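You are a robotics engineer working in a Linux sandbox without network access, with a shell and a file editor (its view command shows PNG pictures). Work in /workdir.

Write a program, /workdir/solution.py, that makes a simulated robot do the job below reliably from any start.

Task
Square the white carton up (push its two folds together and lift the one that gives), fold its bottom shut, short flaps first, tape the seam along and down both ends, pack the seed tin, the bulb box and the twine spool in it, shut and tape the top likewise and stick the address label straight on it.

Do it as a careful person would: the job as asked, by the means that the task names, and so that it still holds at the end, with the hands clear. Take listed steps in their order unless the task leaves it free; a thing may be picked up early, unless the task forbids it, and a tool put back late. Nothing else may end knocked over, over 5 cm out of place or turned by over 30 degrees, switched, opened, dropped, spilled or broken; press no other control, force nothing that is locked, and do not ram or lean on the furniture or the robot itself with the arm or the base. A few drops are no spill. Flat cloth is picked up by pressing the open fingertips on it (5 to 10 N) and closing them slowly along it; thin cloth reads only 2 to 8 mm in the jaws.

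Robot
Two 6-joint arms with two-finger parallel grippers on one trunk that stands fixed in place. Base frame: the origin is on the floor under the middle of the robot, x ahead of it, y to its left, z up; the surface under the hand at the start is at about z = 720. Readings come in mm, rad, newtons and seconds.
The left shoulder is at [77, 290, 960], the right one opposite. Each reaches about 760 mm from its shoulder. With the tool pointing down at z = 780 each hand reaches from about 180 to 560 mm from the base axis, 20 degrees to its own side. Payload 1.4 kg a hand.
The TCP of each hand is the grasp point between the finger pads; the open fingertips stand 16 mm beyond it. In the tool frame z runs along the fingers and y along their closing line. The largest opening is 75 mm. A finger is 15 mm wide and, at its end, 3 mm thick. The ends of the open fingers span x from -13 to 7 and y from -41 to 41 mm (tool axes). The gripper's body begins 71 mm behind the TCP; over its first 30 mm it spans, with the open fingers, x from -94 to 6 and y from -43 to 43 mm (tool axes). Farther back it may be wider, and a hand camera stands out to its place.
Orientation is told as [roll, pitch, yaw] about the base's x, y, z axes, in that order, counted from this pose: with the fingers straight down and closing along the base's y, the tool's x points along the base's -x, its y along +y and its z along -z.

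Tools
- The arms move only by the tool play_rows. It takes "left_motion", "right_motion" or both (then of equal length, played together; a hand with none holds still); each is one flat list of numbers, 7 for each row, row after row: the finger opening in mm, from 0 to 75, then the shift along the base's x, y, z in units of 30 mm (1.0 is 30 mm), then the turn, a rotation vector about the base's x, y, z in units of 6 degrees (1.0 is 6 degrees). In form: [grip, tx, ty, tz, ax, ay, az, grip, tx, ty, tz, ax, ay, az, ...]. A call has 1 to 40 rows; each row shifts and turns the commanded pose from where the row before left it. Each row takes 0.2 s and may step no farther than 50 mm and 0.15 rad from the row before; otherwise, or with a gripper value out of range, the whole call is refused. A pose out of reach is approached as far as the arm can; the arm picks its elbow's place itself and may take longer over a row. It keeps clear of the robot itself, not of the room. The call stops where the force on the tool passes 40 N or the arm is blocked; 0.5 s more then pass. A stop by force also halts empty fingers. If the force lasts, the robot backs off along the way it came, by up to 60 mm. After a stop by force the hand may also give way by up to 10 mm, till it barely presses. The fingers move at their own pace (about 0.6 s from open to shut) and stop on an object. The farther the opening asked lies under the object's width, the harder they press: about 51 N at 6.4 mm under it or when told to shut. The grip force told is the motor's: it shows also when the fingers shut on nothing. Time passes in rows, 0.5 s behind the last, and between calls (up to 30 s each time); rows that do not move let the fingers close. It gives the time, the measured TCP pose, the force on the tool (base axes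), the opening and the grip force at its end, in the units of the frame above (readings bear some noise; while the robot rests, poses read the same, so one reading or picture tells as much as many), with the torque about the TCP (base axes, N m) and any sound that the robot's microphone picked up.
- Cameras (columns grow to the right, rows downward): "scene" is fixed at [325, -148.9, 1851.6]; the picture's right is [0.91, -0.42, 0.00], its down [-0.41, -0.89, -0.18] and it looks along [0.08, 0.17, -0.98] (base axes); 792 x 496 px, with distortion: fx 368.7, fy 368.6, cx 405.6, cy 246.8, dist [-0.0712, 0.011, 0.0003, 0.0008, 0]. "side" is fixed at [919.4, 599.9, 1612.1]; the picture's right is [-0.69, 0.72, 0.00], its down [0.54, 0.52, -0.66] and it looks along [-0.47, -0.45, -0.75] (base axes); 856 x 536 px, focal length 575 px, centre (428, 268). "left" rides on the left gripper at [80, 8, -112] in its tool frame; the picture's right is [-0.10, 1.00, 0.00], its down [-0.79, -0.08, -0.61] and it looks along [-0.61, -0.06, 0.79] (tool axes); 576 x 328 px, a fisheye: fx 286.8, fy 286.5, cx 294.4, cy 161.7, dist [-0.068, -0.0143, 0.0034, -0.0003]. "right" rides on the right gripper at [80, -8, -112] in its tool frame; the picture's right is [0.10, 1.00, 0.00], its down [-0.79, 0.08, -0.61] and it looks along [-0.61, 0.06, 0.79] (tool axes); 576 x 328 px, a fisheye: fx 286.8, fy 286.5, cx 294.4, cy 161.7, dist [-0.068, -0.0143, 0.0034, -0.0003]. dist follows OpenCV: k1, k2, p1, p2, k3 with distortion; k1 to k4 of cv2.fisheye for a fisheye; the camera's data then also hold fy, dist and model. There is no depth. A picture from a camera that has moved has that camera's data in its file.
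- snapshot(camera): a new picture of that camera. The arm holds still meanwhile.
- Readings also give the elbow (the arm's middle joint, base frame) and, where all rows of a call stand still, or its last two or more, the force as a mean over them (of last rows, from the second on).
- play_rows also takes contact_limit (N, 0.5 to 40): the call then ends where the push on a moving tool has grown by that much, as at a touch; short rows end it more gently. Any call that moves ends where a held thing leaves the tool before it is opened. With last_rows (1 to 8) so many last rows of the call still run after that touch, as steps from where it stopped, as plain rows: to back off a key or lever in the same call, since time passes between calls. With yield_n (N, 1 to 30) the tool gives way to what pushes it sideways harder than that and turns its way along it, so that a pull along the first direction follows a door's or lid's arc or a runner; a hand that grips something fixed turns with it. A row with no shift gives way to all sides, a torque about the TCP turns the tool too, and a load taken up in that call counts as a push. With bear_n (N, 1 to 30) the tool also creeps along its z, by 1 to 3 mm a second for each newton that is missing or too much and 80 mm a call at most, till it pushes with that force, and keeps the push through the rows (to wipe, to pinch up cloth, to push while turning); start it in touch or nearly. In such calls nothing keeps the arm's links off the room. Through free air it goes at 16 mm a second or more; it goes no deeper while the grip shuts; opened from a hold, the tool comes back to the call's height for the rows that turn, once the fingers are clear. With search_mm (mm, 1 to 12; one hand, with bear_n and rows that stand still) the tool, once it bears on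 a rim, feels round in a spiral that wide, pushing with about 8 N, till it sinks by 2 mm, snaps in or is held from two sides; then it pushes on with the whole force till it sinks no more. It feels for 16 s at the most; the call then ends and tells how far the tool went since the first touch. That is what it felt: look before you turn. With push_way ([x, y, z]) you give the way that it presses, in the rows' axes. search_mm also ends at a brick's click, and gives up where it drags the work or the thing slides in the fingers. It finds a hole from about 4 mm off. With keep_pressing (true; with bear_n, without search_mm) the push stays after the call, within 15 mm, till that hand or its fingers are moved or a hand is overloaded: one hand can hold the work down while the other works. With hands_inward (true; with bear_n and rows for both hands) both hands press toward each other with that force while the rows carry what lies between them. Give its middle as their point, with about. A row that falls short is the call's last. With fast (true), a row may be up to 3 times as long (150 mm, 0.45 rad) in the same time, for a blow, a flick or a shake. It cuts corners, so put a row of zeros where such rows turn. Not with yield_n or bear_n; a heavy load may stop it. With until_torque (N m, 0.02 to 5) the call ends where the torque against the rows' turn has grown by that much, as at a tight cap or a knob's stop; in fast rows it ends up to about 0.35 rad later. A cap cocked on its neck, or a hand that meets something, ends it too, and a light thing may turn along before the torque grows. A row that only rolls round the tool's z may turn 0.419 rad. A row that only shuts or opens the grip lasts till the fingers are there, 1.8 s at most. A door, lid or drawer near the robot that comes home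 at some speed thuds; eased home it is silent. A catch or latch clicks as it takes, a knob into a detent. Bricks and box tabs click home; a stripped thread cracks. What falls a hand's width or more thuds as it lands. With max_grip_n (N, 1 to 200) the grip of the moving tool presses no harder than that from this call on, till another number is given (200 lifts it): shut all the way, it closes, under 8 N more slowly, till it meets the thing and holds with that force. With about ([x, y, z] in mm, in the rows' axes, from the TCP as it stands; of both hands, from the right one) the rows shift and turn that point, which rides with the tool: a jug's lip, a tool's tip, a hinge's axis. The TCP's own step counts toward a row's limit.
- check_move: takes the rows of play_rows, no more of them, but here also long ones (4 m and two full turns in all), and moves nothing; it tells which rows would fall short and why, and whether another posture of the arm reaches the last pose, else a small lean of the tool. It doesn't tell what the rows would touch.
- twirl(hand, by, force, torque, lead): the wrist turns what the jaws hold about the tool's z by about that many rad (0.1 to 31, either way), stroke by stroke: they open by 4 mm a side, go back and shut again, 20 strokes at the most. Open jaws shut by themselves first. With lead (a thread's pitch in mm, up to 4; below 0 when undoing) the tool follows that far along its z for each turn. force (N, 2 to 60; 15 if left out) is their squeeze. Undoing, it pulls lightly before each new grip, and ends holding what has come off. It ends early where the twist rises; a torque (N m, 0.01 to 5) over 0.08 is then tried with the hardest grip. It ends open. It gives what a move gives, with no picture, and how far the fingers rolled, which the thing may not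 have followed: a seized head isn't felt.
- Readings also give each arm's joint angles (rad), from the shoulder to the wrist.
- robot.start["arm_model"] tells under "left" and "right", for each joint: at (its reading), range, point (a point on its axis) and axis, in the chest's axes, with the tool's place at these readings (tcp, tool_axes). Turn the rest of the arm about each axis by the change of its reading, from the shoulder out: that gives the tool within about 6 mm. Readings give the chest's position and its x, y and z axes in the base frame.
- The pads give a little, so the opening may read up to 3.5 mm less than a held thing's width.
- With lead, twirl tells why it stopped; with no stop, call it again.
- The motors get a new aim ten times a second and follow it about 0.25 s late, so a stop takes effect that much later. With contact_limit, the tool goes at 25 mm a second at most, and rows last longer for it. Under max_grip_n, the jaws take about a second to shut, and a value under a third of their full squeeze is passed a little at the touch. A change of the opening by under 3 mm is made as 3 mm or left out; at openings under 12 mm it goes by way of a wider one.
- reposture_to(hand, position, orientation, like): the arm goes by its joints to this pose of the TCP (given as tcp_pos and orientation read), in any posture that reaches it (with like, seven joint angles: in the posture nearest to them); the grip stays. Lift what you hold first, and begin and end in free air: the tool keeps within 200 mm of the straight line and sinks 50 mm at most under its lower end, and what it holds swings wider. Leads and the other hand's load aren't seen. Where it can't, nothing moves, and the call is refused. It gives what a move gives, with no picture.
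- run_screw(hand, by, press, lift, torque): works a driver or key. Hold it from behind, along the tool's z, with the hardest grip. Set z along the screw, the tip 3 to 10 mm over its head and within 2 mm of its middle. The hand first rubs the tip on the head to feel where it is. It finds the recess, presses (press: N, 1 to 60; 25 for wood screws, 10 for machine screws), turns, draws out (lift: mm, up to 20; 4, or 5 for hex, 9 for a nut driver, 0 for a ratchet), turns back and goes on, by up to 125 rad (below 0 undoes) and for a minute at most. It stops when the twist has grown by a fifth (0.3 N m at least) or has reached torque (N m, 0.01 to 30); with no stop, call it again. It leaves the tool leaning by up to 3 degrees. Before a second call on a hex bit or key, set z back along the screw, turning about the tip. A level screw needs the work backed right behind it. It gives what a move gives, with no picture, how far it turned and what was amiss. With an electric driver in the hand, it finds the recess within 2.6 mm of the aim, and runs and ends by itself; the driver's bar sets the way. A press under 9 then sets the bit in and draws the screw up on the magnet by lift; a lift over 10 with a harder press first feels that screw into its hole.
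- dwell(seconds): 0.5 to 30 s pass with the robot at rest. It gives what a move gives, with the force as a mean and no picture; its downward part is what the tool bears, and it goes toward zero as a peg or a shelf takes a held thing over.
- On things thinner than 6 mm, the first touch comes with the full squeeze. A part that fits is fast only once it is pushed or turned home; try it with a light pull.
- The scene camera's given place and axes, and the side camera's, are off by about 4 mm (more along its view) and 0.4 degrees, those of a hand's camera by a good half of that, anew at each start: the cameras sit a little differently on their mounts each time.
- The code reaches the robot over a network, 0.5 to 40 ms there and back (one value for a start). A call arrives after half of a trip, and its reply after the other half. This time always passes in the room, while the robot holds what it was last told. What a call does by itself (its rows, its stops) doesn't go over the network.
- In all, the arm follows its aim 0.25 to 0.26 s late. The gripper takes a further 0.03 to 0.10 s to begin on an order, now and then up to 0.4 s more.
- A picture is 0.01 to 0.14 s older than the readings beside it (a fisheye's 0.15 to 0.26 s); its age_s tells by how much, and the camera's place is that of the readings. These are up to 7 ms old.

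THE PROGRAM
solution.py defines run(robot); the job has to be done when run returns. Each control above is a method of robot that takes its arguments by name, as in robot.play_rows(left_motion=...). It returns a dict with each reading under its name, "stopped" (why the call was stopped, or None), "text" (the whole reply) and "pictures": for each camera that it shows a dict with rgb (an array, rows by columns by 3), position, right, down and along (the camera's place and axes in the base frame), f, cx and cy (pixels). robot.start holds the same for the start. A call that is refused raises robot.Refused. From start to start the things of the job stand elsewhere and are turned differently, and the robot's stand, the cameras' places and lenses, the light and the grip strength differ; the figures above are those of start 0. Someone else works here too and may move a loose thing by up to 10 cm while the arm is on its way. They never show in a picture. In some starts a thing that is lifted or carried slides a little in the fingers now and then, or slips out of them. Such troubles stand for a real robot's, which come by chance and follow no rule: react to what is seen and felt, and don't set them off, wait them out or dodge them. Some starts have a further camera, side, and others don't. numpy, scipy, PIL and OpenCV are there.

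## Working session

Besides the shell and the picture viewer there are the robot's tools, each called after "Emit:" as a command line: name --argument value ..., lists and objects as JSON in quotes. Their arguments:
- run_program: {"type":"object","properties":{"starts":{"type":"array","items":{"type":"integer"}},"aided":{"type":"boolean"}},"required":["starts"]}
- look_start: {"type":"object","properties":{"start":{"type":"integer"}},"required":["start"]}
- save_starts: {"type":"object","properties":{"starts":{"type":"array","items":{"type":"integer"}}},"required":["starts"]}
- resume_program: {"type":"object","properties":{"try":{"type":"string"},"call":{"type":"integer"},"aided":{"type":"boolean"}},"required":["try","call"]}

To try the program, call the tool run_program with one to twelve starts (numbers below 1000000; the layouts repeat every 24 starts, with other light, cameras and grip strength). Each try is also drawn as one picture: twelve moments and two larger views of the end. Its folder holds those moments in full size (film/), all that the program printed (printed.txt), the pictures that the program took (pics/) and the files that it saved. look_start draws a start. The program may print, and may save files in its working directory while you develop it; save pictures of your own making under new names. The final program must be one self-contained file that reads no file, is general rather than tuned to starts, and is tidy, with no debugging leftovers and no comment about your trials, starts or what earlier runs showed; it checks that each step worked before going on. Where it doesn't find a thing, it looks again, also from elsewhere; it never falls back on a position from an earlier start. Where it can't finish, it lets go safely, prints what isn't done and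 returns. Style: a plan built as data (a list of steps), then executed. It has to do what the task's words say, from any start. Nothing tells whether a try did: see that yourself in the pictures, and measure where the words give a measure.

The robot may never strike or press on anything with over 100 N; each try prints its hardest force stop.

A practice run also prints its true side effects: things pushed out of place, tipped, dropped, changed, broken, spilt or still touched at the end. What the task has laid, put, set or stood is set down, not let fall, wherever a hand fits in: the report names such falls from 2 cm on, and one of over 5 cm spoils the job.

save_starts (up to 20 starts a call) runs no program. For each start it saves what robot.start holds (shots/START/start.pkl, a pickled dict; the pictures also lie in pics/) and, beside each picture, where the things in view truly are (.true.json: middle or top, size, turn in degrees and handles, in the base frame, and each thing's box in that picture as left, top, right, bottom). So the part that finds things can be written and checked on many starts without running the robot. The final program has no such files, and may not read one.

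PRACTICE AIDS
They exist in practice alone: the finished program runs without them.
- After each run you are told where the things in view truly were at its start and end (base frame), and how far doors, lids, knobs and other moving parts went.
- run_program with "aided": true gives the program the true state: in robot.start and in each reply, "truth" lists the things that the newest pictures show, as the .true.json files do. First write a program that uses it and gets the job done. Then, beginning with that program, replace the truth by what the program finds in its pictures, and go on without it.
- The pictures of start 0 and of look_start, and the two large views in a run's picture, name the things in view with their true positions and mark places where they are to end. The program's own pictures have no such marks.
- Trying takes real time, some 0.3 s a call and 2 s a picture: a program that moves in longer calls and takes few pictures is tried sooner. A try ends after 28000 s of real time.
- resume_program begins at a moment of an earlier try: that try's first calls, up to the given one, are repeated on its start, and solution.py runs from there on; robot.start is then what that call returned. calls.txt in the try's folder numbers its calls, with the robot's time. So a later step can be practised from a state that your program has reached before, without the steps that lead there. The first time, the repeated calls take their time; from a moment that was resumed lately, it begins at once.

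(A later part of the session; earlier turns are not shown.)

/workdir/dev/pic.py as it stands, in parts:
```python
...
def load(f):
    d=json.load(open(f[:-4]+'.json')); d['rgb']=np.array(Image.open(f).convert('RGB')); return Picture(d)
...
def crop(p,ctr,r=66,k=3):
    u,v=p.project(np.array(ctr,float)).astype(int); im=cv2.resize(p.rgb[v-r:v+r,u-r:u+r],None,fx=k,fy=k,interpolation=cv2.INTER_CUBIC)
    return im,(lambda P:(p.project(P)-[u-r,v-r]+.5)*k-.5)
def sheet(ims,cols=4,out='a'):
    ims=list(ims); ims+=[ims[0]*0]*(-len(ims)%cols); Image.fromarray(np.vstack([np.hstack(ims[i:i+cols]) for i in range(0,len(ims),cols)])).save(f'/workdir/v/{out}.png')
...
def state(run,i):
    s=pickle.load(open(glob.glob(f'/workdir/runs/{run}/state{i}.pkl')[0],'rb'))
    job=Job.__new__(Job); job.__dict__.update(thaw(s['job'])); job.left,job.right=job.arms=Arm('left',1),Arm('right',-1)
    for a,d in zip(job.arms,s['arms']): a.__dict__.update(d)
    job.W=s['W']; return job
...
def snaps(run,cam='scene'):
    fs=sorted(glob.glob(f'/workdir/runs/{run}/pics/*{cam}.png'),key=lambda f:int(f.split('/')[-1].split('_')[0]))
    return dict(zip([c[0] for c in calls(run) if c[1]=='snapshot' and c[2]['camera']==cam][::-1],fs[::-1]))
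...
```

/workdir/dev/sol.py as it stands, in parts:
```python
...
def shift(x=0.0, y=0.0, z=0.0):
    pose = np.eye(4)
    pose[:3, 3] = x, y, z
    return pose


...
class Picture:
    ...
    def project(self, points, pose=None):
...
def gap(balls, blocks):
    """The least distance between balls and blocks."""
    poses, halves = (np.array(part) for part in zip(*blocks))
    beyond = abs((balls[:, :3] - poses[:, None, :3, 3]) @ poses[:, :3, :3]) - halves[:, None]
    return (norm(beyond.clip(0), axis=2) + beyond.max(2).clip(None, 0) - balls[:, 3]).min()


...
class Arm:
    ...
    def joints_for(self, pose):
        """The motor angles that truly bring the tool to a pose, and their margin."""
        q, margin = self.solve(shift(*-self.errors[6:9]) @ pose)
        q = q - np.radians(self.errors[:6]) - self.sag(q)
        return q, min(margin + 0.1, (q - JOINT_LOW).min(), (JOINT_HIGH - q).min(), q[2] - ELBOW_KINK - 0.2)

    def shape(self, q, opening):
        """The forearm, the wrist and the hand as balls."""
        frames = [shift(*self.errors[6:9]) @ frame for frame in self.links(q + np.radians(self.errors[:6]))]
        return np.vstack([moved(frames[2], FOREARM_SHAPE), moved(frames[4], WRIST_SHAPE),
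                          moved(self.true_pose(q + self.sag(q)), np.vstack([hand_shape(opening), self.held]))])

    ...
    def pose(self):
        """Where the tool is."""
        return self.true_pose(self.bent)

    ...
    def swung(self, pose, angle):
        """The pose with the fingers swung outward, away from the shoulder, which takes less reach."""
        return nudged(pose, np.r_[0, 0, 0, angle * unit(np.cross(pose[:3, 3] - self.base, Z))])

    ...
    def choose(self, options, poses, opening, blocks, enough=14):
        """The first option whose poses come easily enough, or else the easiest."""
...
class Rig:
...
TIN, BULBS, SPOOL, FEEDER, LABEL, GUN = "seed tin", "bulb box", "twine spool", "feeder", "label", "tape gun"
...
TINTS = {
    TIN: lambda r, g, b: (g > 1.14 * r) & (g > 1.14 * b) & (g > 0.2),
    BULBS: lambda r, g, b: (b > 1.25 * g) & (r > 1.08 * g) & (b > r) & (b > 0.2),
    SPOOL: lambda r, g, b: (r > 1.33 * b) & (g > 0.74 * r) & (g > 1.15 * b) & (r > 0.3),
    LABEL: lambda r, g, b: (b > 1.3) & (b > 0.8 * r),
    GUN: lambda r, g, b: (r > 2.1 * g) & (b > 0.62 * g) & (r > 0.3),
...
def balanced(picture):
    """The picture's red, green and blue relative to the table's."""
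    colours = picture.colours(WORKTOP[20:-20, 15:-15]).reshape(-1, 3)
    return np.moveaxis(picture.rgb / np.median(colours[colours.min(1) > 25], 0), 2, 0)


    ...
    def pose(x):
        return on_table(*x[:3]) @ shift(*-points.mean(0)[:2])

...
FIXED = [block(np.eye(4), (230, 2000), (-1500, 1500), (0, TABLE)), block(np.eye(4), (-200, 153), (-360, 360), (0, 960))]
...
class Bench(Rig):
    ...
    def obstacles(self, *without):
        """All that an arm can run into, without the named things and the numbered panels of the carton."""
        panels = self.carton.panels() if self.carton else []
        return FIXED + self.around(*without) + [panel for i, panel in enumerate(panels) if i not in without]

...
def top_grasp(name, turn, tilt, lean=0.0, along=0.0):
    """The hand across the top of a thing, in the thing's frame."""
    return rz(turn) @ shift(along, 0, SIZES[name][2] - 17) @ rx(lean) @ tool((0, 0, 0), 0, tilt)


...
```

Emit:
run_program --starts '[152,140,144,147,146,149,150,151,158,159,160,161]' --aided true

```text
start 152: the program ran to its end; ended at 1669 s after 763 calls; force stops 0; side effects: none; picture: runs/109_start152/film.png
truly, at the start (base frame, mm): seed tin middle [451.0, -278.0, 734.0], turned 120.0 degrees; white carton inside top [460.0, 89.0, 798.0], turned -85.0 degrees; bulb box middle [532.0, -479.0, 740.0], turned 95.0 degrees; twine spool middle [502.0, 512.0, 740.0], turned -156.0 degrees; address label middle [565.0, -285.0, 795.0], turned -101.0 degrees; white carton left bottom flap middle [418.0, 116.0, 728.0], turned to 0.0 degrees (shut 90.0, open 0.0); white carton front bottom flap middle [416.0, 86.0, 722.0], turned to 0.0 degrees (shut 90.0, open 0.0); white carton left wall middle [502.0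, 123.0, 728.0], turned to 2.0 degrees (shut 90.0, open 0.0); white carton back bottom flap middle [429.0, -64.0, 731.0], turned to 0.0 degrees (shut 90.0, open 0.0); white carton right bottom flap middle [436.0, -94.0, 724.0], turned to -0.0 degrees (shut 90.0, open 0.0); white carton back wall middle [518.0, -56.0, 731.0], turned to 178.0 degrees (shut 90.0, open 0.0); white carton left top flap middle [587.0, 130.0, 728.0], turned to 0.0 degrees (shut 90.0, open 0.0); white carton right wall middle [520.0, -87.0, 724.0], turned to 2.0 degrees (shut 90.0, open 0.0); white carton front top flap middle [593.0, 101.0, 722.0], turned to 0.0 degrees (shut 90.0, open 0.0); white carton back top flap middle [606.0, -49.0, 731.0], turned to 0.0 degrees (shut 90.0, open 0.0); label feeder middle [591.0, -290.0, 757.0], turned -101.0 degrees
truly, at the end (base frame, mm): white carton middle [536.0, -40.0, 772.0], turned -135.0 degrees; address label middle [502.0, -4.0, 825.0], turned -46.0 degrees
truly, parts that move: white carton left bottom flap turns from 90 (shut) to 0 (open) degrees: 0 at the start, -0.1 to 116.1 on the way, 89.7 at the end; white carton front bottom flap turns from 90 (shut) to 0 (open) degrees: 0 at the start, -4.7 to 90.3 on the way, 90 at the end; white carton left wall turns from 90 (shut) to 0 (open) degrees: 2 at the start, 2 to 135 on the way, 89.5 at the end; white carton back bottom flap turns from 90 (shut) to 0 (open) degrees: 0 at the start, -7.5 to 90.3 on the way, 90 at the end; white carton right bottom flap turns from 90 (shut) to 0 (open) degrees: -0 at the start, -0.8 to 121.3 on the way, 89.7 at the end; white carton back wall turns from 90 (shut) to 0 (open) degrees: 178 at the start, 45 to 178 on the way, 90.5 at the end; white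 carton left top flap turns from 90 (shut) to 0 (open) degrees: 0 at the start, -0.4 to 109.7 on the way, 89.9 at the end; white carton right wall turns from 90 (shut) to 0 (open) degrees: 2 at the start, 2 to 90.2 on the way, 89.5 at the end
Trying to make room beside the seed tin: stopped in row 8 (right hand): the held thing left the tool; the commanded pose is now the measured one.

start 140: the program ran to its end; ended at 1716 s after 784 calls; force stops 0; side effects: none; picture: runs/109_start140/film.png
truly, at the start (base frame, mm): seed tin middle [421.0, -210.0, 734.0], turned 130.0 degrees; white carton inside top [450.0, 133.0, 798.0], turned -75.0 degrees; bulb box middle [541.0, -355.0, 740.0], turned -1.0 degrees; twine spool middle [385.0, 500.0, 740.0], turned 27.0 degrees; address label middle [630.0, -208.0, 795.0], turned -64.0 degrees; white carton left bottom flap middle [404.0, 152.0, 728.0], turned to 0.0 degrees (shut 90.0, open 0.0); white carton front bottom flap middle [408.0, 122.0, 722.0], turned to 0.0 degrees (shut 90.0, open 0.0); white carton left wall middle [486.0, 174.0, 728.0], turned to 2.0 degrees (shut 90.0, open 0.0); white carton back bottom flap middle [446.0, -23.0, 731.0], turned to 0.0 degrees (shut 90.0, open 0.0); white carton left top flap middle [568.0, 195.0, 728.0], turned to 0.0 degrees (shut 90.0, open 0.0); white carton front top flap middle [579.0, 167.0, 722.0], turned to 0.0 degrees (shut 90.0, open 0.0); white carton back wall middle [532.0, 0.0, 731.0], turned to 178.0 degrees (shut 90.0, open 0.0); white carton right bottom flap middle [457.0, -51.0, 724.0], turned to -0.0 degrees (shut 90.0, open 0.0); white carton back top flap middle [618.0, 22.0, 731.0], turned to 0.0 degrees (shut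 90.0, open 0.0); red tape gun middle [603.0, 364.0, 749.0], turned -5.0 degrees
truly, at the end (base frame, mm): white carton middle [552.0, -41.0, 772.0], turned -132.0 degrees; address label middle [517.0, -1.0, 825.0], turned -42.0 degrees
truly, parts that move: white carton left bottom flap turns from 90 (shut) to 0 (open) degrees: 0 at the start, -0.2 to 114.7 on the way, 89.7 at the end; white carton front bottom flap turns from 90 (shut) to 0 (open) degrees: 0 at the start, -5.3 to 90.3 on the way, 90 at the end; white carton left wall turns from 90 (shut) to 0 (open) degrees: 2 at the start, 2 to 135 on the way, 89.7 at the end; white carton back bottom flap turns from 90 (shut) to 0 (open) degrees: 0 at the start, -6.2 to 90.3 on the way, 90 at the end; white carton left top flap turns from 90 (shut) to 0 (open) degrees: 0 at the start, -1.1 to 107 on the way, 89.9 at the end; white carton front top flap turns from 90 (shut) to 0 (open) degrees: 0 at the start, -9 to 90.3 on the way, 90.2 at the end; white carton back wall turns from 90 (shut) to 0 (open) degrees: 178 at the start, 45 to 178 on the way, 90.3 at the end; white carton right bottom flap turns from 90 (shut) to 0 (open) degrees: -0 at the start, -0.8 to 106.1 on the way, 89.7 at the end
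Trying to make room beside the seed tin: a finger came down on the seed tin.
Trying to pack the twine spool: stopped in row 7 (left hand): the held thing left the tool; the commanded pose is now the measured one.
Trying to stick the label on: stopped in row 3 (right hand): the held thing left the tool; the commanded pose is now the measured one.

start 144: the program ran to its end; ended at 1610 s after 720 calls; force stops 0; side effects: none; picture: runs/109_start144/film.png
truly, at the start (base frame, mm): white carton middle [476.0, 57.0, 722.0], turned -87.0 degrees; seed tin middle [485.0, -249.0, 734.0], turned 23.0 degrees; white carton inside top [432.0, 54.0, 798.0], turned -87.0 degrees; bulb box middle [499.0, -374.0, 740.0], turned 75.0 degrees; twine spool middle [468.0, 494.0, 740.0], turned 86.0 degrees; address label middle [682.0, -255.0, 795.0], turned -96.0 degrees; white carton left bottom flap middle [390.0, 82.0, 728.0], turned to 0.0 degrees (shut 90.0, open 0.0); white carton front bottom flap middle [388.0, 52.0, 722.0], turned to 0.0 degrees (shut 90.0, open 0.0); white carton left wall middle [475.0, 87.0, 728.0], turned to 2.0 degrees (shut 90.0, open 0.0); white carton left top flap middle [560.0, 91.0, 728.0], turned to 0.0 degrees (shut 90.0, open 0.0); white carton back bottom flap middle [395.0, -98.0, 731.0], turned to 0.0 degrees (shut 90.0, open 0.0); white carton front top flap middle [565.0, 61.0, 722.0], turned to 0.0 degrees (shut 90.0, open 0.0); white carton right bottom flap middle [400.0, -127.0, 724.0], turned to -0.0 degrees (shut 90.0, open 0.0); white carton back wall middle [484.0, -93.0, 731.0], turned to 178.0 degrees (shut 90.0, open 0.0); white carton back top flap middle [572.0, -89.0, 731.0], turned to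 0.0 degrees (shut 90.0, open 0.0); red tape gun middle [597.0, 334.0, 749.0], turned 7.0 degrees
truly, at the end (base frame, mm): address label middle [521.0, -6.0, 825.0], turned -45.0 degrees
truly, parts that move: white carton left bottom flap turns from 90 (shut) to 0 (open) degrees: 0 at the start, -1.1 to 111.5 on the way, 89.7 at the end; white carton front bottom flap turns from 90 (shut) to 0 (open) degrees: 0 at the start, -5.4 to 90.3 on the way, 90 at the end; white carton left wall turns from 90 (shut) to 0 (open) degrees: 2 at the start, 2 to 135 on the way, 89.7 at the end; white carton left top flap turns from 90 (shut) to 0 (open) degrees: 0 at the start, -0.4 to 104.4 on the way, 89.9 at the end; white carton back bottom flap turns from 90 (shut) to 0 (open) degrees: 0 at the start, -6.8 to 90.3 on the way, 90 at the end; white carton front top flap turns from 90 (shut) to 0 (open) degrees: 0 at the start, -9.1 to 90.3 on the way, 90.3 at the end; white carton right bottom flap turns from 90 (shut) to 0 (open) degrees: -0 at the start, -0.6 to 116.6 on the way, 89.7 at the end; white carton back wall turns from 90 (shut) to 0 (open) degrees: 178 at the start, 45 to 178 on the way, 90.3 at the end
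Trying to stick the label on: the label stayed on the feeder.

start 147: the program ran to its end; ended at 1549 s after 689 calls; force stops 0; side effects: none; picture: runs/109_start147/film.png
truly, at the start (base frame, mm): white carton middle [518.0, 13.0, 722.0], turned -97.0 degrees; seed tin middle [460.0, -340.0, 734.0], turned 32.0 degrees; white carton inside top [474.0, 19.0, 798.0], turned -97.0 degrees; bulb box middle [483.0, -466.0, 740.0], turned -84.0 degrees; twine spool middle [425.0, 387.0, 740.0], turned -47.0 degrees; address label middle [655.0, -378.0, 795.0], turned -118.0 degrees; white carton right bottom flap middle [411.0, -155.0, 724.0], turned to -0.0 degrees (shut 90.0, open 0.0); white carton back bottom flap middle [411.0, -124.0, 731.0], turned to 0.0 degrees (shut 90.0, open 0.0); white carton right wall middle [495.0, -166.0, 724.0], turned to 2.0 degrees (shut 90.0, open 0.0); white carton back wall middle [499.0, -136.0, 731.0], turned to 178.0 degrees (shut 90.0, open 0.0); white carton right top flap middle [579.0, -177.0, 724.0], turned to -0.0 degrees (shut 90.0, open 0.0); white carton back top flap middle [587.0, -147.0, 731.0], turned to 0.0 degrees (shut 90.0, open 0.0); red tape gun middle [603.0, 228.0, 749.0], turned 9.0 degrees; white carton front bottom flap middle [430.0, 24.0, 722.0], turned to 0.0 degrees (shut 90.0, open 0.0); white carton left bottom flap middle [438.0, 54.0, 728.0], turned to 0.0 degrees (shut 90.0, open 0.0); white carton left wall middle [522.0, 43.0, 728.0], turned to 2.0 degrees (shut 90.0, open 0.0)
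truly, at the end (base frame, mm): white carton middle [552.0, -35.0, 772.0], turned -134.0 degrees; address label middle [514.0, -4.0, 825.0], turned -47.0 degrees
truly, parts that move: white carton right bottom flap turns from 90 (shut) to 0 (open) degrees: -0 at the start, -0.9 to 115.8 on the way, 89.7 at the end; white carton back bottom flap turns from 90 (shut) to 0 (open) degrees: 0 at the start, -5.2 to 90.3 on the way, 90 at the end; white carton right wall turns from 90 (shut) to 0 (open) degrees: 2 at the start, 2 to 90 on the way, 89.6 at the end; white carton back wall turns from 90 (shut) to 0 (open) degrees: 178 at the start, 45 to 178 on the way, 90.4 at the end; white carton right top flap turns from 90 (shut) to 0 (open) degrees: -0 at the start, -0.9 to 112.2 on the way, 89.9 at the end; white carton back top flap turns from 90 (shut) to 0 (open) degrees: 0 at the start, -12.6 to 90.3 on the way, 90.2 at the end; white carton front bottom flap turns from 90 (shut) to 0 (open) degrees: 0 at the start, -5.7 to 90.3 on the way, 90 at the end; white carton left bottom flap turns from 90 (shut) to 0 (open) degrees: 0 at the start, -1.2 to 116.5 on the way, 89.7 at the end

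start 146: the program ran to its end; ended at 1239 s after 588 calls; force stops 0; side effects: gc twine on the floor; gc twine was dropped, not set down; picture: runs/109_start146/film.png
truly, at the start (base frame, mm): seed tin middle [529.0, -301.0, 734.0], turned 159.0 degrees; white carton inside top [451.0, 83.0, 798.0], turned -78.0 degrees; bulb box middle [563.0, -451.0, 740.0], turned -104.0 degrees; twine spool middle [387.0, 560.0, 740.0], turned 30.0 degrees; address label middle [658.0, -243.0, 795.0], turned -115.0 degrees; white carton left bottom flap middle [405.0, 104.0, 728.0], turned to 0.0 degrees (shut 90.0, open 0.0); white carton front bottom flap middle [408.0, 74.0, 722.0], turned to 0.0 degrees (shut 90.0, open 0.0); white carton left wall middle [488.0, 122.0, 728.0], turned to 2.0 degrees (shut 90.0, open 0.0); white carton back bottom flap middle [440.0, -73.0, 731.0], turned to 0.0 degrees (shut 90.0, open 0.0); white carton left top flap middle [571.0, 140.0, 728.0], turned to 0.0 degrees (shut 90.0, open 0.0); white carton back wall middle [527.0, -54.0, 731.0], turned to 178.0 degrees (shut 90.0, open 0.0); white carton front top flap middle [581.0, 112.0, 722.0], turned to 0.0 degrees (shut 90.0, open 0.0); label feeder middle [681.0, -254.0, 757.0], turned -115.0 degrees; white carton back top flap middle [614.0, -35.0, 731.0], turned to 0.0 degrees (shut 90.0, open 0.0); red tape gun middle [575.0, 375.0, 749.0], turned 7.0 degrees
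truly, at the end (base frame, mm): white carton middle [498.0, -73.0, 772.0], turned -140.0 degrees; seed tin middle [452.0, 42.0, 741.0], turned -140.0 degrees; white carton inside top [448.0, -15.0, 728.0], turned -140.0 degrees; bulb box middle [506.0, -22.0, 747.0], turned -140.0 degrees; address label middle [658.0, -243.0, 795.0], turned -115.0 degrees
truly, parts that move: white carton left bottom flap turns from 90 (shut) to 0 (open) degrees: 0 at the start, -0.7 to 112 on the way, 89.8 at the end; white carton front bottom flap turns from 90 (shut) to 0 (open) degrees: 0 at the start, -4.3 to 90.3 on the way, 90.1 at the end; white carton left wall turns from 90 (shut) to 0 (open) degrees: 2 at the start, 2 to 135 on the way, 89.7 at the end; white carton back bottom flap turns from 90 (shut) to 0 (open) degrees: 0 at the start, -5.2 to 90.3 on the way, 90.1 at the end; white carton left top flap turns from 90 (shut) to 0 (open) degrees: 0 at the start, -0.6 to 0 on the way, -0.2 at the end; white carton back wall turns from 90 (shut) to 0 (open) degrees: 178 at the start, 45 to 178 on the way, 90.3 at the end; white carton front top flap turns from 90 (shut) to 0 (open) degrees: 0 at the start, -0.1 to 7.1 on the way, 0.6 at the end; white carton back top flap turns from 90 (shut) to 0 (open) degrees: 0 at the start, -1.4 to 4.3 on the way, -0.1 at the end
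Trying to tape the bottom: stopped in row 10 (left hand): the held thing left the tool; the commanded pose is now the measured one.
Trying to pack the twine spool: the left hand has no reach or no room.
Trying to pack the twine spool: stopped in row 6 (left hand): the held thing left the tool; the commanded pose is now the measured one.
Trying to pack the twine spool: the left hand has no reach or no room.
Trying to pack the twine spool: the left hand has no reach or no room.
Trying to pack the twine spool: the left hand has no reach or no room.
Trying to pack the twine spool: the left hand has no reach or no room.
EXC 18 gave up

start 149: the program ran to its end; ended at 1671 s after 753 calls; force stops 0; side effects: none; picture: runs/109_start149/film.png
truly, at the start (base frame, mm): white carton middle [486.0, 2.0, 722.0], turned -82.0 degrees; seed tin middle [451.0, -375.0, 734.0], turned 19.0 degrees; white carton inside top [442.0, -5.0, 798.0], turned -82.0 degrees; bulb box middle [495.0, -510.0, 740.0], turned -162.0 degrees; twine spool middle [426.0, 403.0, 740.0], turned -136.0 degrees; address label middle [629.0, -378.0, 795.0], turned -114.0 degrees; white carton back bottom flap middle [420.0, -159.0, 731.0], turned to 0.0 degrees (shut 90.0, open 0.0); white carton left bottom flap middle [398.0, 20.0, 728.0], turned to 0.0 degrees (shut 90.0, open 0.0); white carton front bottom flap middle [398.0, -11.0, 722.0], turned to 0.0 degrees (shut 90.0, open 0.0); white carton back wall middle [508.0, -147.0, 731.0], turned to 178.0 degrees (shut 90.0, open 0.0); white carton left wall middle [482.0, 32.0, 728.0], turned to 2.0 degrees (shut 90.0, open 0.0); white carton back top flap middle [596.0, -134.0, 731.0], turned to 0.0 degrees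 (shut 90.0, open 0.0); white carton left top flap middle [566.0, 44.0, 728.0], turned to 0.0 degrees (shut 90.0, open 0.0); white carton front top flap middle [574.0, 14.0, 722.0], turned to 0.0 degrees (shut 90.0, open 0.0); label feeder middle [653.0, -388.0, 757.0], turned -114.0 degrees
truly, at the end (base frame, mm): white carton middle [550.0, -35.0, 772.0], turned -136.0 degrees; address label middle [518.0, -5.0, 825.0], turned -50.0 degrees
truly, parts that move: white carton back bottom flap turns from 90 (shut) to 0 (open) degrees: 0 at the start, -6 to 90.3 on the way, 90 at the end; white carton left bottom flap turns from 90 (shut) to 0 (open) degrees: 0 at the start, -0.9 to 115.2 on the way, 89.7 at the end; white carton front bottom flap turns from 90 (shut) to 0 (open) degrees: 0 at the start, -4.7 to 90.3 on the way, 90 at the end; white carton back wall turns from 90 (shut) to 0 (open) degrees: 178 at the start, 45 to 178 on the way, 90.4 at the end; white carton left wall turns from 90 (shut) to 0 (open) degrees: 2 at the start, 2 to 135 on the way, 89.6 at the end; white carton back top flap turns from 90 (shut) to 0 (open) degrees: 0 at the start, -10.5 to 90.3 on the way, 90.2 at the end; white carton left top flap turns from 90 (shut) to 0 (open) degrees: 0 at the start, -1.4 to 106.5 on the way, 89.9 at the end; white carton front top flap turns from 90 (shut) to 0 (open) degrees: 0 at the start, -9 to 90.3 on the way, 90.2 at the end
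Trying to lay the tape gun ready: stopped in row 10 (left hand): the held thing left the tool; the commanded pose is now the measured one.
Trying to tape the top: the tape gun has slid in the fingers.

start 150: the program ran to its end; ended at 97 s after 88 calls; force stops 0; side effects: none; picture: runs/109_start150/film.png
truly, at the start (base frame, mm): white carton middle [429.0, 125.0, 722.0], turned -96.0 degrees; seed tin middle [413.0, -216.0, 734.0], turned -72.0 degrees; white carton inside top [385.0, 129.0, 798.0], turned -96.0 degrees; bulb box middle [447.0, -394.0, 740.0], turned 91.0 degrees; twine spool middle [469.0, 547.0, 740.0], turned 65.0 degrees; address label middle [522.0, -238.0, 795.0], turned -105.0 degrees; white carton back bottom flap middle [326.0, -15.0, 731.0], turned to 0.0 degrees (shut 90.0, open 0.0); white carton back wall middle [414.0, -24.0, 731.0], turned to 178.0 degrees (shut 90.0, open 0.0); white carton left bottom flap middle [348.0, 163.0, 728.0], turned to 0.0 degrees (shut 90.0, open 0.0); white carton front bottom flap middle [341.0, 134.0, 722.0], turned to 0.0 degrees (shut 90.0, open 0.0); white carton back top flap middle [503.0, -33.0, 731.0], turned to 0.0 degrees (shut 90.0, open 0.0); white carton left wall middle [432.0, 155.0, 728.0], turned to 2.0 degrees (shut 90.0, open 0.0); white carton left top flap middle [517.0, 146.0, 728.0], turned to 0.0 degrees (shut 90.0, open 0.0); white carton front top flap middle [518.0, 116.0, 722.0], turned to 0.0 degrees (shut 90.0, open 0.0); label feeder middle [547.0, -244.0, 757.0], turned -105.0 degrees; red tape gun middle [580.0, 356.0, 749.0], turned 7.0 degrees
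truly, at the end (base frame, mm): white carton middle [429.0, 125.0, 722.0], turned -96.0 degrees; seed tin middle [413.0, -216.0, 734.0], turned -72.0 degrees; white carton inside top [385.0, 129.0, 798.0], turned -96.0 degrees; bulb box middle [447.0, -394.0, 740.0], turned 91.0 degrees; twine spool middle [469.0, 547.0, 740.0], turned 65.0 degrees; address label middle [522.0, -238.0, 795.0], turned -105.0 degrees
truly, parts that move: white carton back bottom flap turns from 90 (shut) to 0 (open) degrees: 0 at the start, 0 to 0 on the way, 0 at the end; white carton back wall turns from 90 (shut) to 0 (open) degrees: 178 at the start, 178 to 178 on the way, 178 at the end; white carton left bottom flap turns from 90 (shut) to 0 (open) degrees: 0 at the start, 0 to 0 on the way, 0 at the end; white carton front bottom flap turns from 90 (shut) to 0 (open) degrees: 0 at the start, 0 to 0 on the way, 0 at the end; white carton back top flap turns from 90 (shut) to 0 (open) degrees: 0 at the start, 0 to 0 on the way, 0 at the end; white carton left wall turns from 90 (shut) to 0 (open) degrees: 2 at the start, 2 to 2 on the way, 2 at the end; white carton left top flap turns from 90 (shut) to 0 (open) degrees: 0 at the start, 0 to 0 on the way, 0 at the end; white carton front top flap turns from 90 (shut) to 0 (open) degrees: 0 at the start, 0 to 0 on the way, 0 at the end
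Trying to make room beside the seed tin: the right hand has no reach or no room.
Trying to make room beside the seed tin: the right hand has no reach or no room.
Trying to make room beside the seed tin: the right hand has no reach or no room.
Trying to make room beside the seed tin: the right hand has no reach or no room.
Trying to make room beside the seed tin: the right hand has no reach or no room.
Trying to make room beside the seed tin: the right hand has no reach or no room.
EXC 3 gave up

start 151: the program ran to its end; ended at 1591 s after 718 calls; force stops 0; side effects: none; picture: runs/109_start151/film.png
truly, at the start (base frame, mm): seed tin middle [326.0, -227.0, 734.0], turned 20.0 degrees; white carton inside top [470.0, 51.0, 798.0], turned -87.0 degrees; bulb box middle [345.0, -427.0, 740.0], turned 106.0 degrees; twine spool middle [397.0, 501.0, 740.0], turned -17.0 degrees; address label middle [545.0, -335.0, 795.0], turned -88.0 degrees; white carton left bottom flap middle [428.0, 79.0, 728.0], turned to 0.0 degrees (shut 90.0, open 0.0); white carton front bottom flap middle [426.0, 49.0, 722.0], turned to 0.0 degrees (shut 90.0, open 0.0); white carton back bottom flap middle [434.0, -101.0, 731.0], turned to 0.0 degrees (shut 90.0, open 0.0); white carton right bottom flap middle [440.0, -131.0, 724.0], turned to -0.0 degrees (shut 90.0, open 0.0); white carton left wall middle [513.0, 84.0, 728.0], turned to 2.0 degrees (shut 90.0, open 0.0); white carton back wall middle [523.0, -96.0, 731.0], turned to 178.0 degrees (shut 90.0, open 0.0); white carton right wall middle [525.0, -127.0, 724.0], turned to 2.0 degrees (shut 90.0, open 0.0); white carton left top flap middle [598.0, 88.0, 728.0], turned to 0.0 degrees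 (shut 90.0, open 0.0); red tape gun middle [530.0, 327.0, 749.0], turned 21.0 degrees; white carton front top flap middle [603.0, 58.0, 722.0], turned to 0.0 degrees (shut 90.0, open 0.0); white carton back top flap middle [612.0, -91.0, 731.0], turned to 0.0 degrees (shut 90.0, open 0.0)
truly, at the end (base frame, mm): white carton middle [528.0, -27.0, 772.0], turned -134.0 degrees; address label middle [491.0, 6.0, 825.0], turned -44.0 degrees
truly, parts that move: white carton left bottom flap turns from 90 (shut) to 0 (open) degrees: 0 at the start, -0.3 to 110.9 on the way, 89.7 at the end; white carton front bottom flap turns from 90 (shut) to 0 (open) degrees: 0 at the start, -5.4 to 90.3 on the way, 90 at the end; white carton back bottom flap turns from 90 (shut) to 0 (open) degrees: 0 at the start, -5.8 to 90.3 on the way, 90 at the end; white carton right bottom flap turns from 90 (shut) to 0 (open) degrees: -0 at the start, -1.2 to 123.9 on the way, 89.7 at the end; white carton left wall turns from 90 (shut) to 0 (open) degrees: 2 at the start, 2 to 135 on the way, 89.5 at the end; white carton back wall turns from 90 (shut) to 0 (open) degrees: 178 at the start, 45 to 178 on the way, 90.5 at the end; white carton right wall turns from 90 (shut) to 0 (open) degrees: 2 at the start, 2 to 135 on the way, 89.5 at the end; white carton left top flap turns from 90 (shut) to 0 (open) degrees: 0 at the start, -0.4 to 106.3 on the way, 89.9 at the end
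Trying to pack the twine spool: the twine spool is not in the fingers.

start 158: the program ran to its end; ended at 1151 s after 605 calls; force stops 0; side effects: none; picture: runs/109_start158/film.png
truly, at the start (base frame, mm): white carton middle [491.0, 154.0, 722.0], turned -73.0 degrees; seed tin middle [431.0, -195.0, 734.0], turned -176.0 degrees; white carton inside top [449.0, 141.0, 798.0], turned -73.0 degrees; bulb box middle [476.0, -299.0, 740.0], turned 103.0 degrees; twine spool middle [468.0, 534.0, 740.0], turned 74.0 degrees; address label middle [591.0, -242.0, 795.0], turned -105.0 degrees; white carton back bottom flap middle [449.0, -15.0, 731.0], turned to 0.0 degrees (shut 90.0, open 0.0); white carton right wall middle [543.0, -19.0, 724.0], turned to 2.0 degrees (shut 90.0, open 0.0); white carton back wall middle [534.0, 10.0, 731.0], turned to 178.0 degrees (shut 90.0, open 0.0); white carton front bottom flap middle [406.0, 129.0, 722.0], turned to 0.0 degrees (shut 90.0, open 0.0); white carton left bottom flap middle [401.0, 159.0, 728.0], turned to 0.0 degrees (shut 90.0, open 0.0); label feeder middle [617.0, -248.0, 757.0], turned -105.0 degrees; white carton right top flap middle [624.0, 6.0, 724.0], turned to -0.0 degrees (shut 90.0, open 0.0); white carton back top flap middle [619.0, 36.0, 731.0], turned to 0.0 degrees (shut 90.0, open 0.0); white carton left wall middle [483.0, 183.0, 728.0], turned to 2.0 degrees (shut 90.0, open 0.0); red tape gun middle [577.0, 402.0, 749.0], turned 6.0 degrees
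truly, at the end (base frame, mm): white carton middle [491.0, -80.0, 772.0], turned -140.0 degrees; seed tin middle [450.0, 38.0, 741.0], turned 42.0 degrees; white carton inside top [442.0, -21.0, 728.0], turned -140.0 degrees; bulb box middle [476.0, -299.0, 740.0], turned 103.0 degrees; twine spool middle [403.0, 459.0, 740.0], turned 136.0 degrees; address label middle [591.0, -242.0, 795.0], turned -105.0 degrees
truly, parts that move: white carton back bottom flap turns from 90 (shut) to 0 (open) degrees: 0 at the start, -5 to 90.3 on the way, 90.2 at the end; white carton right wall turns from 90 (shut) to 0 (open) degrees: 2 at the start, 2 to 135 on the way, 89.7 at the end; white carton back wall turns from 90 (shut) to 0 (open) degrees: 178 at the start, 45 to 178 on the way, 90.3 at the end; white carton front bottom flap turns from 90 (shut) to 0 (open) degrees: 0 at the start, -6.8 to 90.3 on the way, 90.2 at the end; white carton left bottom flap turns from 90 (shut) to 0 (open) degrees: 0 at the start, 0 to 114.6 on the way, 89.8 at the end; white carton right top flap turns from 90 (shut) to 0 (open) degrees: -0 at the start, -0.8 to 1.1 on the way, -0.8 at the end; white carton back top flap turns from 90 (shut) to 0 (open) degrees: 0 at the start, -1.2 to 3.2 on the way, -0.2 at the end; white carton left wall turns from 90 (shut) to 0 (open) degrees: 2 at the start, 2 to 135 on the way, 89.7 at the end
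Trying to pack the seed tin: the seed tin does not show in the carton.
Trying to pack the seed tin: the seed tin is not to be seen.
Trying to pack the seed tin: the seed tin is not to be seen.
Trying to pack the seed tin: the seed tin is not to be seen.
Trying to pack the seed tin: the seed tin is not to be seen.
Trying to pack the seed tin: the seed tin is not to be seen.
EXC 16 gave up

start 159: the program ran to its end; ended at 1572 s after 681 calls; force stops 0; side effects: none; picture: runs/109_start159/film.png
truly, at the start (base frame, mm): seed tin middle [386.0, -279.0, 734.0], turned -1.0 degrees; white carton inside top [460.0, 63.0, 798.0], turned -108.0 degrees; bulb box middle [480.0, -520.0, 740.0], turned -143.0 degrees; twine spool middle [379.0, 464.0, 740.0], turned -179.0 degrees; address label middle [575.0, -276.0, 795.0], turned -105.0 degrees; white carton right bottom flap middle [367.0, -95.0, 724.0], turned to -0.0 degrees (shut 90.0, open 0.0); white carton back bottom flap middle [372.0, -66.0, 731.0], turned to 0.0 degrees (shut 90.0, open 0.0); white carton right wall middle [447.0, -122.0, 724.0], turned to 2.0 degrees (shut 90.0, open 0.0); white carton back wall middle [457.0, -93.0, 731.0], turned to 178.0 degrees (shut 90.0, open 0.0); white carton back top flap middle [541.0, -120.0, 731.0], turned to 0.0 degrees (shut 90.0, open 0.0); label feeder middle [600.0, -282.0, 757.0], turned -105.0 degrees; white carton front bottom flap middle [418.0, 77.0, 722.0], turned to 0.0 degrees (shut 90.0, open 0.0); red tape gun middle [513.0, 306.0, 749.0], turned 8.0 degrees; white carton left bottom flap middle [431.0, 104.0, 728.0], turned to 0.0 degrees (shut 90.0, open 0.0); white carton left wall middle [512.0, 78.0, 728.0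], turned to 2.0 degrees (shut 90.0, open 0.0); white carton front top flap middle [587.0, 22.0, 722.0], turned to 0.0 degrees (shut 90.0, open 0.0)
truly, at the end (base frame, mm): white carton middle [540.0, -41.0, 772.0], turned -133.0 degrees; address label middle [506.0, -5.0, 825.0], turned -42.0 degrees
truly, parts that move: white carton right bottom flap turns from 90 (shut) to 0 (open) degrees: -0 at the start, -1.1 to 103.7 on the way, 89.7 at the end; white carton back bottom flap turns from 90 (shut) to 0 (open) degrees: 0 at the start, -6.6 to 90.3 on the way, 90 at the end; white carton right wall turns from 90 (shut) to 0 (open) degrees: 2 at the start, 2 to 135 on the way, 89.7 at the end; white carton back wall turns from 90 (shut) to 0 (open) degrees: 178 at the start, 45 to 178 on the way, 90.3 at the end; white carton back top flap turns from 90 (shut) to 0 (open) degrees: 0 at the start, -12.1 to 90.3 on the way, 90.2 at the end; white carton front bottom flap turns from 90 (shut) to 0 (open) degrees: 0 at the start, -4.8 to 90.3 on the way, 90 at the end; white carton left bottom flap turns from 90 (shut) to 0 (open) degrees: 0 at the start, -0.6 to 112.5 on the way, 89.7 at the end; white carton left wall turns from 90 (shut) to 0 (open) degrees: 2 at the start, 2 to 135 on the way, 89.7 at the end

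start 160: the program ran to its end; ended at 1467 s after 641 calls; force stops 0; side effects: none; picture: runs/109_start160/film.png
truly, at the start (base frame, mm): seed tin middle [374.0, -306.0, 734.0], turned 46.0 degrees; white carton inside top [358.0, 34.0, 798.0], turned -95.0 degrees; bulb box middle [465.0, -540.0, 740.0], turned 153.0 degrees; twine spool middle [395.0, 365.0, 740.0], turned 92.0 degrees; address label middle [527.0, -316.0, 795.0], turned -89.0 degrees; white carton left bottom flap middle [321.0, 68.0, 728.0], turned to 0.0 degrees (shut 90.0, open 0.0); white carton front bottom flap middle [314.0, 38.0, 722.0], turned to 0.0 degrees (shut 90.0, open 0.0); white carton left wall middle [405.0, 60.0, 728.0], turned to 2.0 degrees (shut 90.0, open 0.0); white carton right wall middle [387.0, -149.0, 724.0], turned to 2.0 degrees (shut 90.0, open 0.0); white carton back bottom flap middle [301.0, -111.0, 731.0], turned to 0.0 degrees (shut 90.0, open 0.0); white carton left top flap middle [490.0, 53.0, 728.0], turned to 0.0 degrees (shut 90.0, open 0.0); white carton back wall middle [389.0, -119.0, 731.0], turned to 178.0 degrees (shut 90.0, open 0.0); white carton front top flap middle [491.0, 23.0, 722.0], turned to 0.0 degrees (shut 90.0, open 0.0); white carton back top flap middle [478.0, -127.0, 731.0], turned to 0.0 degrees (shut 90.0, open 0.0); red tape gun middle [489.0, 243.0, 749.0], turned -1.0 degrees; label feeder middle [553.0, -316.0, 757.0], turned -89.0 degrees
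truly, at the end (base frame, mm): white carton middle [536.0, -20.0, 772.0], turned -132.0 degrees; address label middle [501.0, 16.0, 825.0], turned -42.0 degrees
truly, parts that move: white carton left bottom flap turns from 90 (shut) to 0 (open) degrees: 0 at the start, -0.2 to 110.7 on the way, 89.7 at the end; white carton front bottom flap turns from 90 (shut) to 0 (open) degrees: 0 at the start, -3.2 to 90.3 on the way, 90 at the end; white carton left wall turns from 90 (shut) to 0 (open) degrees: 2 at the start, 2 to 135 on the way, 89.6 at the end; white carton right wall turns from 90 (shut) to 0 (open) degrees: 2 at the start, 2 to 135 on the way, 89.6 at the end; white carton back bottom flap turns from 90 (shut) to 0 (open) degrees: 0 at the start, -3.9 to 90.3 on the way, 90 at the end; white carton left top flap turns from 90 (shut) to 0 (open) degrees: 0 at the start, -0.4 to 105 on the way, 89.9 at the end; white carton back wall turns from 90 (shut) to 0 (open) degrees: 178 at the start, 45 to 178 on the way, 90.4 at the end; white carton front top flap turns from 90 (shut) to 0 (open) degrees: 0 at the start, -0.8 to 90.3 on the way, 90.2 at the end

start 161: the program ran to its end; ended at 1525 s after 674 calls; force stops 0; side effects: none; picture: runs/109_start161/film.png
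truly, at the start (base frame, mm): white carton middle [530.0, 75.0, 722.0], turned -90.0 degrees; seed tin middle [461.0, -280.0, 734.0], turned 97.0 degrees; white carton inside top [485.0, 75.0, 798.0], turned -90.0 degrees; bulb box middle [460.0, -417.0, 740.0], turned 90.0 degrees; twine spool middle [387.0, 478.0, 740.0], turned -53.0 degrees; address label middle [605.0, -320.0, 795.0], turned -90.0 degrees; white carton left bottom flap middle [445.0, 105.0, 728.0], turned to 0.0 degrees (shut 90.0, open 0.0); white carton front bottom flap middle [441.0, 75.0, 722.0], turned to 0.0 degrees (shut 90.0, open 0.0); white carton left wall middle [530.0, 105.0, 728.0], turned to 2.0 degrees (shut 90.0, open 0.0); white carton back bottom flap middle [441.0, -75.0, 731.0], turned to 0.0 degrees (shut 90.0, open 0.0); white carton left top flap middle [615.0, 105.0, 728.0], turned to 0.0 degrees (shut 90.0, open 0.0); white carton back wall middle [530.0, -75.0, 731.0], turned to 178.0 degrees (shut 90.0, open 0.0); white carton front top flap middle [619.0, 75.0, 722.0], turned to 0.0 degrees (shut 90.0, open 0.0); red tape gun middle [564.0, 304.0, 749.0], turned 10.0 degrees; label feeder middle [631.0, -320.0, 757.0], turned -90.0 degrees; white carton back top flap middle [619.0, -75.0, 731.0], turned to 0.0 degrees (shut 90.0, open 0.0)
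truly, at the end (base frame, mm): white carton middle [542.0, -15.0, 772.0], turned -132.0 degrees; address label middle [503.0, 21.0, 825.0], turned -42.0 degrees
truly, parts that move: white carton left bottom flap turns from 90 (shut) to 0 (open) degrees: 0 at the start, -1.2 to 114.2 on the way, 89.7 at the end; white carton front bottom flap turns from 90 (shut) to 0 (open) degrees: 0 at the start, -5.2 to 90.3 on the way, 90 at the end; white carton left wall turns from 90 (shut) to 0 (open) degrees: 2 at the start, 2 to 135 on the way, 89.7 at the end; white carton back bottom flap turns from 90 (shut) to 0 (open) degrees: 0 at the start, -6.3 to 90.3 on the way, 90 at the end; white carton left top flap turns from 90 (shut) to 0 (open) degrees: 0 at the start, -0.3 to 106.6 on the way, 89.9 at the end; white carton back wall turns from 90 (shut) to 0 (open) degrees: 178 at the start, 45 to 178 on the way, 90.3 at the end; white carton front top flap turns from 90 (shut) to 0 (open) degrees: 0 at the start, -0.1 to 90.3 on the way, 90.3 at the end; white carton back top flap turns from 90 (shut) to 0 (open) degrees: 0 at the start, -10.6 to 90.3 on the way, 90.2 at the end
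```

```bash
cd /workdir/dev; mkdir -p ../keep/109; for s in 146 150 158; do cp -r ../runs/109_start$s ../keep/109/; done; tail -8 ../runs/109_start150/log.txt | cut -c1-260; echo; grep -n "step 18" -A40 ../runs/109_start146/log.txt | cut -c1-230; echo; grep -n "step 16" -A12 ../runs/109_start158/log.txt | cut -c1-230
```

```text
[75 94s] TROUBLE the right hand has no reach or no room ['make_room:1436', 'shift_thing:1416', 'pick:1384', 'choose:448']
[78 94s] see [ 412. -209.] 104 | seed tin [ 414. -210.  734.] y-72.0
[78 94s] TROUBLE the right hand has no reach or no room ['make_room:1436', 'shift_thing:1416', 'pick:1384', 'choose:448']
[81 94s] see [ 412. -209.] -76 | seed tin [ 414. -210.  734.] y-72.0
[81 94s] TROUBLE the right hand has no reach or no room ['make_room:1436', 'shift_thing:1416', 'pick:1384', 'choose:448']
[84 94s] see [ 411. -209.] -76 | seed tin [ 414. -210.  734.] y-72.0
[84 94s] TROUBLE the right hand has no reach or no room ['make_room:1436', 'shift_thing:1416', 'pick:1384', 'choose:448']
[86 94s] EXC Failed('gave up') []

93:[481 1077s] == step 18 pack the twine spool
94-[482 1077s] carton [440. -24.] 40.4 c 90 [-1  1 -1  0] [69] | inside [440. -24. 728.] y-140.0
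95-[483 1077s] carton [440. -24.] 40.4 c 90 [-1  1 -1  0] [69] | inside [440. -24. 728.] y-140.0
96-[483 1077s] inside False bulb box [499. -31. 747.] y-140.0 seed tin [444.  33. 741.] y-140.0 twine spool [378. 551. 740.] y30.0
97-[484 1077s] see [381. 549.] 10 | twine spool [378. 551. 740.] y30.0
98-[487 1090s] TROUBLE the left hand has no reach or no room ['pack:2026', 'pick:1380', 'choose:448']
99-[494 1097s] carton [440. -24.] 40.4 c 90 [-1  1 -1  0] [69] | inside [440. -24. 728.] y-140.0
100-[495 1097s] carton [440. -24.] 40.4 c 90 [-1  1 -1  0] [69] | inside [440. -24. 728.] y-140.0
101-[495 1097s] inside False bulb box [499. -31. 747.] y-140.0 seed tin [444.  33. 741.] y-140.0 twine spool [378. 551. 740.] y30.0
102-[496 1097s] see [381. 549.] 70 | twine spool [378. 551. 740.] y30.0
103-[497 1097s] see [381. 549.] 130 | twine spool [378. 551. 740.] y30.0
104-[509 1127s] STOP stopped in row 6 (left hand): the held thing left the tool; the commanded pose is now the measured one
105-[509 1127s] TEXT ['heard: thud']
106-[511 1129s] TROUBLE stopped in row 6 (left hand): the held thing left the tool; the commanded pose is now the  ['pack:2026', 'pick:1394', 'lift:1374', 'move:597']
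107-[518 1137s] carton [440. -24.] 40.4 c 90 [-1  1 -1  0] [68] | 
108-[519 1137s] carton [440. -24.] 40.4 c 90 [-1  1 -1  0] [68] | 
109-[519 1137s] inside False 
110-[524 1149s] see [631. 382.] -22 | 
111-[530 1160s] see [ 310. -621.] 69 | 
112-[530 1160s] TROUBLE the left hand has no reach or no room ['pack:2023', 'make_room:1436', 'shift_thing:1416', 'pick:1380', 'choose:448']
113-[537 1166s] carton [440. -24.] 40.4 c 90 [-1  1 -1  0] [69] | inside [440. -24. 728.] y-140.0
114-[538 1166s] carton [440. -24.] 40.4 c 90 [-1  1 -1  0] [68] | inside [440. -24. 728.] y-140.0
115-[538 1166s] inside False bulb box [499. -31. 747.] y-140.0 seed tin [444.  33. 741.] y-140.0
116-[545 1182s] see [ 307. -615.] 5 | 
117-[545 1182s] TROUBLE the left hand has no reach or no room ['pack:2023', 'make_room:1436', 'shift_thing:1416', 'pick:1380', 'choose:448']
118-[555 1192s] carton [440. -24.] 40.4 c 90 [-1  1 -1  0] [69] | inside [440. -24. 728.] y-140.0
119-[556 1192s] carton [440. -24.] 40.4 c 90 [-1  1 -1  0] [68] | inside [440. -24. 728.] y-140.0
120-[556 1192s] inside False bulb box [499. -31. 747.] y-140.0 seed tin [444.  33. 741.] y-140.0
121-[561 1205s] see [ 311. -613.] -9 | 
122-[561 1205s] TROUBLE the left hand has no reach or no room ['pack:2023', 'make_room:1436', 'shift_thing:1416', 'pick:1380', 'choose:448']
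123-[571 1215s] carton [440. -24.] 40.4 c 90 [-1  1 -1  0] [68] | inside [440. -24. 728.] y-140.0
124-[572 1215s] carton [440. -24.] 40.4 c 90 [-1  1 -1  0] [69] | inside [440. -24. 728.] y-140.0
125-[572 1215s] inside False bulb box [499. -31. 747.] y-140.0 seed tin [444.  33. 741.] y-140.0
126-[577 1228s] see [ 310. -626.] 70 | 
127-[577 1228s] TROUBLE the left hand has no reach or no room ['pack:2023', 'make_room:1436', 'shift_thing:1416', 'pick:1380', 'choose:448']
128-[586 1239s] EXC Failed('gave up') []

73:[400 868s] == step 16 pack the seed tin
74-[401 868s] carton [466. 102.] 99.6 c 91 [ 1  0 -1 -1] [64] | inside [464. 101. 728.] y-80.0
75-[411 900s] carton [441. -23.] 41.0 c 90 [-2  1  3 -1] [58] | inside [441. -22. 728.] y-139.0
76-[412 900s] carton [441. -23.] 41.0 c 90 [-2  1  3 -1] [59] | inside [441. -22. 728.] y-139.0
77-[412 900s] inside False bulb box [ 471. -299.  740.] y103.0 seed tin [ 400. -382.  734.] y89.0 twine spool [403. 460. 740.] y136.0
78-[413 900s] see [ 403. -383.] 89 | seed tin [ 400. -382.  734.] y89.0
79-[431 952s] carton [439. -22.] 40.4 c 90 [-2  1  1 -1] [61] | inside [439. -21. 728.] y-140.0
80-[431 952s] inside False bulb box [ 471. -299.  740.] y103.0 seed tin [447.  38. 741.] y42.0 twine spool [403. 460. 740.] y136.0
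81-[431 952s] TROUBLE the seed tin does not show in the carton ['pack:2029']
82-[434 952s] carton [439. -22.] 40.4 c 90 [-2  1  1 -1] [61] | inside [439. -21. 728.] y-140.0
83-[435 952s] carton [439. -22.] 40.4 c 90 [-2  1  1 -1] [62] | inside [439. -21. 728.] y-140.0
84-[435 952s] inside False bulb box [ 471. -299.  740.] y103.0 seed tin [447.  38. 741.] y42.0 twine spool [403. 460. 740.] y136.0
85-[458 985s] TROUBLE the seed tin is not to be seen ['pack:2023', 'make_room:1431', 'see:1208', 'search:1184']
```

```bash
cd /workdir/dev && awk '$1>=484 && $1<=512' ../runs/109_start146/trace.txt | cut -c1-150; cat > d51.py <<'E'
from pic import *
j=state('109_start150',3); arm=j.right; pose=j.things[TIN]; name=TIN
grips=[(turn,tilt,lean) for lean in (0,8,-8,18,-18) for tilt in (0,15,30,45) for turn in (0,180)]
grip=arm.choose(grips,lambda g:[shift(z=z)@pose@top_grasp(name,*g) for z in (0,65)],75,j.obstacles(name),7); print(grip,pose[:2,3],j.things[FEEDER][:2,3])
for a in range(-16,33,8):
    v=arm.swung(pose@top_grasp(name,*grip),a)@shift(22,0,-105); q,m=arm.joints_for(v); print(a,round(m,2),q,round(gap(arm.shape(q,75),j.obstacles())),round(gap(arm.shape(q,75),FIXED)))
S=snaps('109_start158'); ims=[]
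j=state('109_start158',16)
for n in (412,431,435):
    p=load(S[n]); p.pose=j.scene_pose; im,px=crop(p,(440,-20,780),55,3.2); ims.append(im)
    r,g,b=balanced(p); m=TINTS[TIN](r,g,b); u,v=p.project(np.array([447,38,755.])).astype(int); print(n,np.array([x[v-2:v+3,u-2:u+3].mean() for x in (r,g,b)])*100)
    p.rgb=p.rgb.copy(); p.rgb[m]=(255,0,255); ims.append(crop(p,(440,-20,780),55,3.2)[0])
S=snaps('109_start146'); 
for n in (484,519):
    p=load(S[n]); ims.append(crop(p,(440,480,740),55,3.2)[0])
sheet(ims,4)
E
python3 d51.py
```

```text
485 1089s pick 8 l [367. 548. 844.] lag[5. 1. 6.] a1 w75
490 1092s recover 8 l [370. 550. 848.] lag[-1. -1. -0.] a0 w75
491 1094s recover 9 l [367. 559. 918.] lag[-2.  1. -1.] a0 w75
492 1097s recover 13 l [215. 529. 997.] lag[-3.  5. -1.] a1 w75
498 1111s pick 8 l [372. 558. 849.] lag[ 4. -2.  1.] a1 w75
501 1114s close_on 3 l [371. 560. 772.] lag[ 3. -2.  0.] a0 w75
503 1116s close_on 4 l [372. 561. 771.] lag[ 2. -3.  0.] a1 w75
505 1118s close_on 4 l [373. 559. 771.] lag[ 0. -1.  0.] a0 w75
507 1121s close_on 5 l [380. 551. 745.] lag[-1.  0. -2.] a0 w75
508 1124s close_on 8 l [380. 551. 744.] lag[-2.  0. -1.] a0 w51
(180, 45, 0) [ 412.1 -208.9] [ 546.8 -239.2]
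-16 -0.12 [0.7 1.1 1.  1.7 2.2 2.1] 53 53
-8 -0.1 [0.7 1.  1.2 1.4 2.2 2.2] 58 61
0 -0.16 [0.7 0.8 1.5 1.3 2.3 2.2] 60 67
8 -0.23 [0.8 0.7 1.7 1.1 2.3 2.3] 58 62
16 -0.3 [0.8 0.6 1.8 0.9 2.4 2.4] 55 55
24 -0.38 [0.8 0.6 2.  0.8 2.4 2.4] 48 48
32 -0.47 [0.9 0.5 2.1 0.6 2.5 2.5] 41 41
412 [114.4 118.3 120.6]
431 [114.2 118.3 120.8]
435 [114.  118.  120.3]
```

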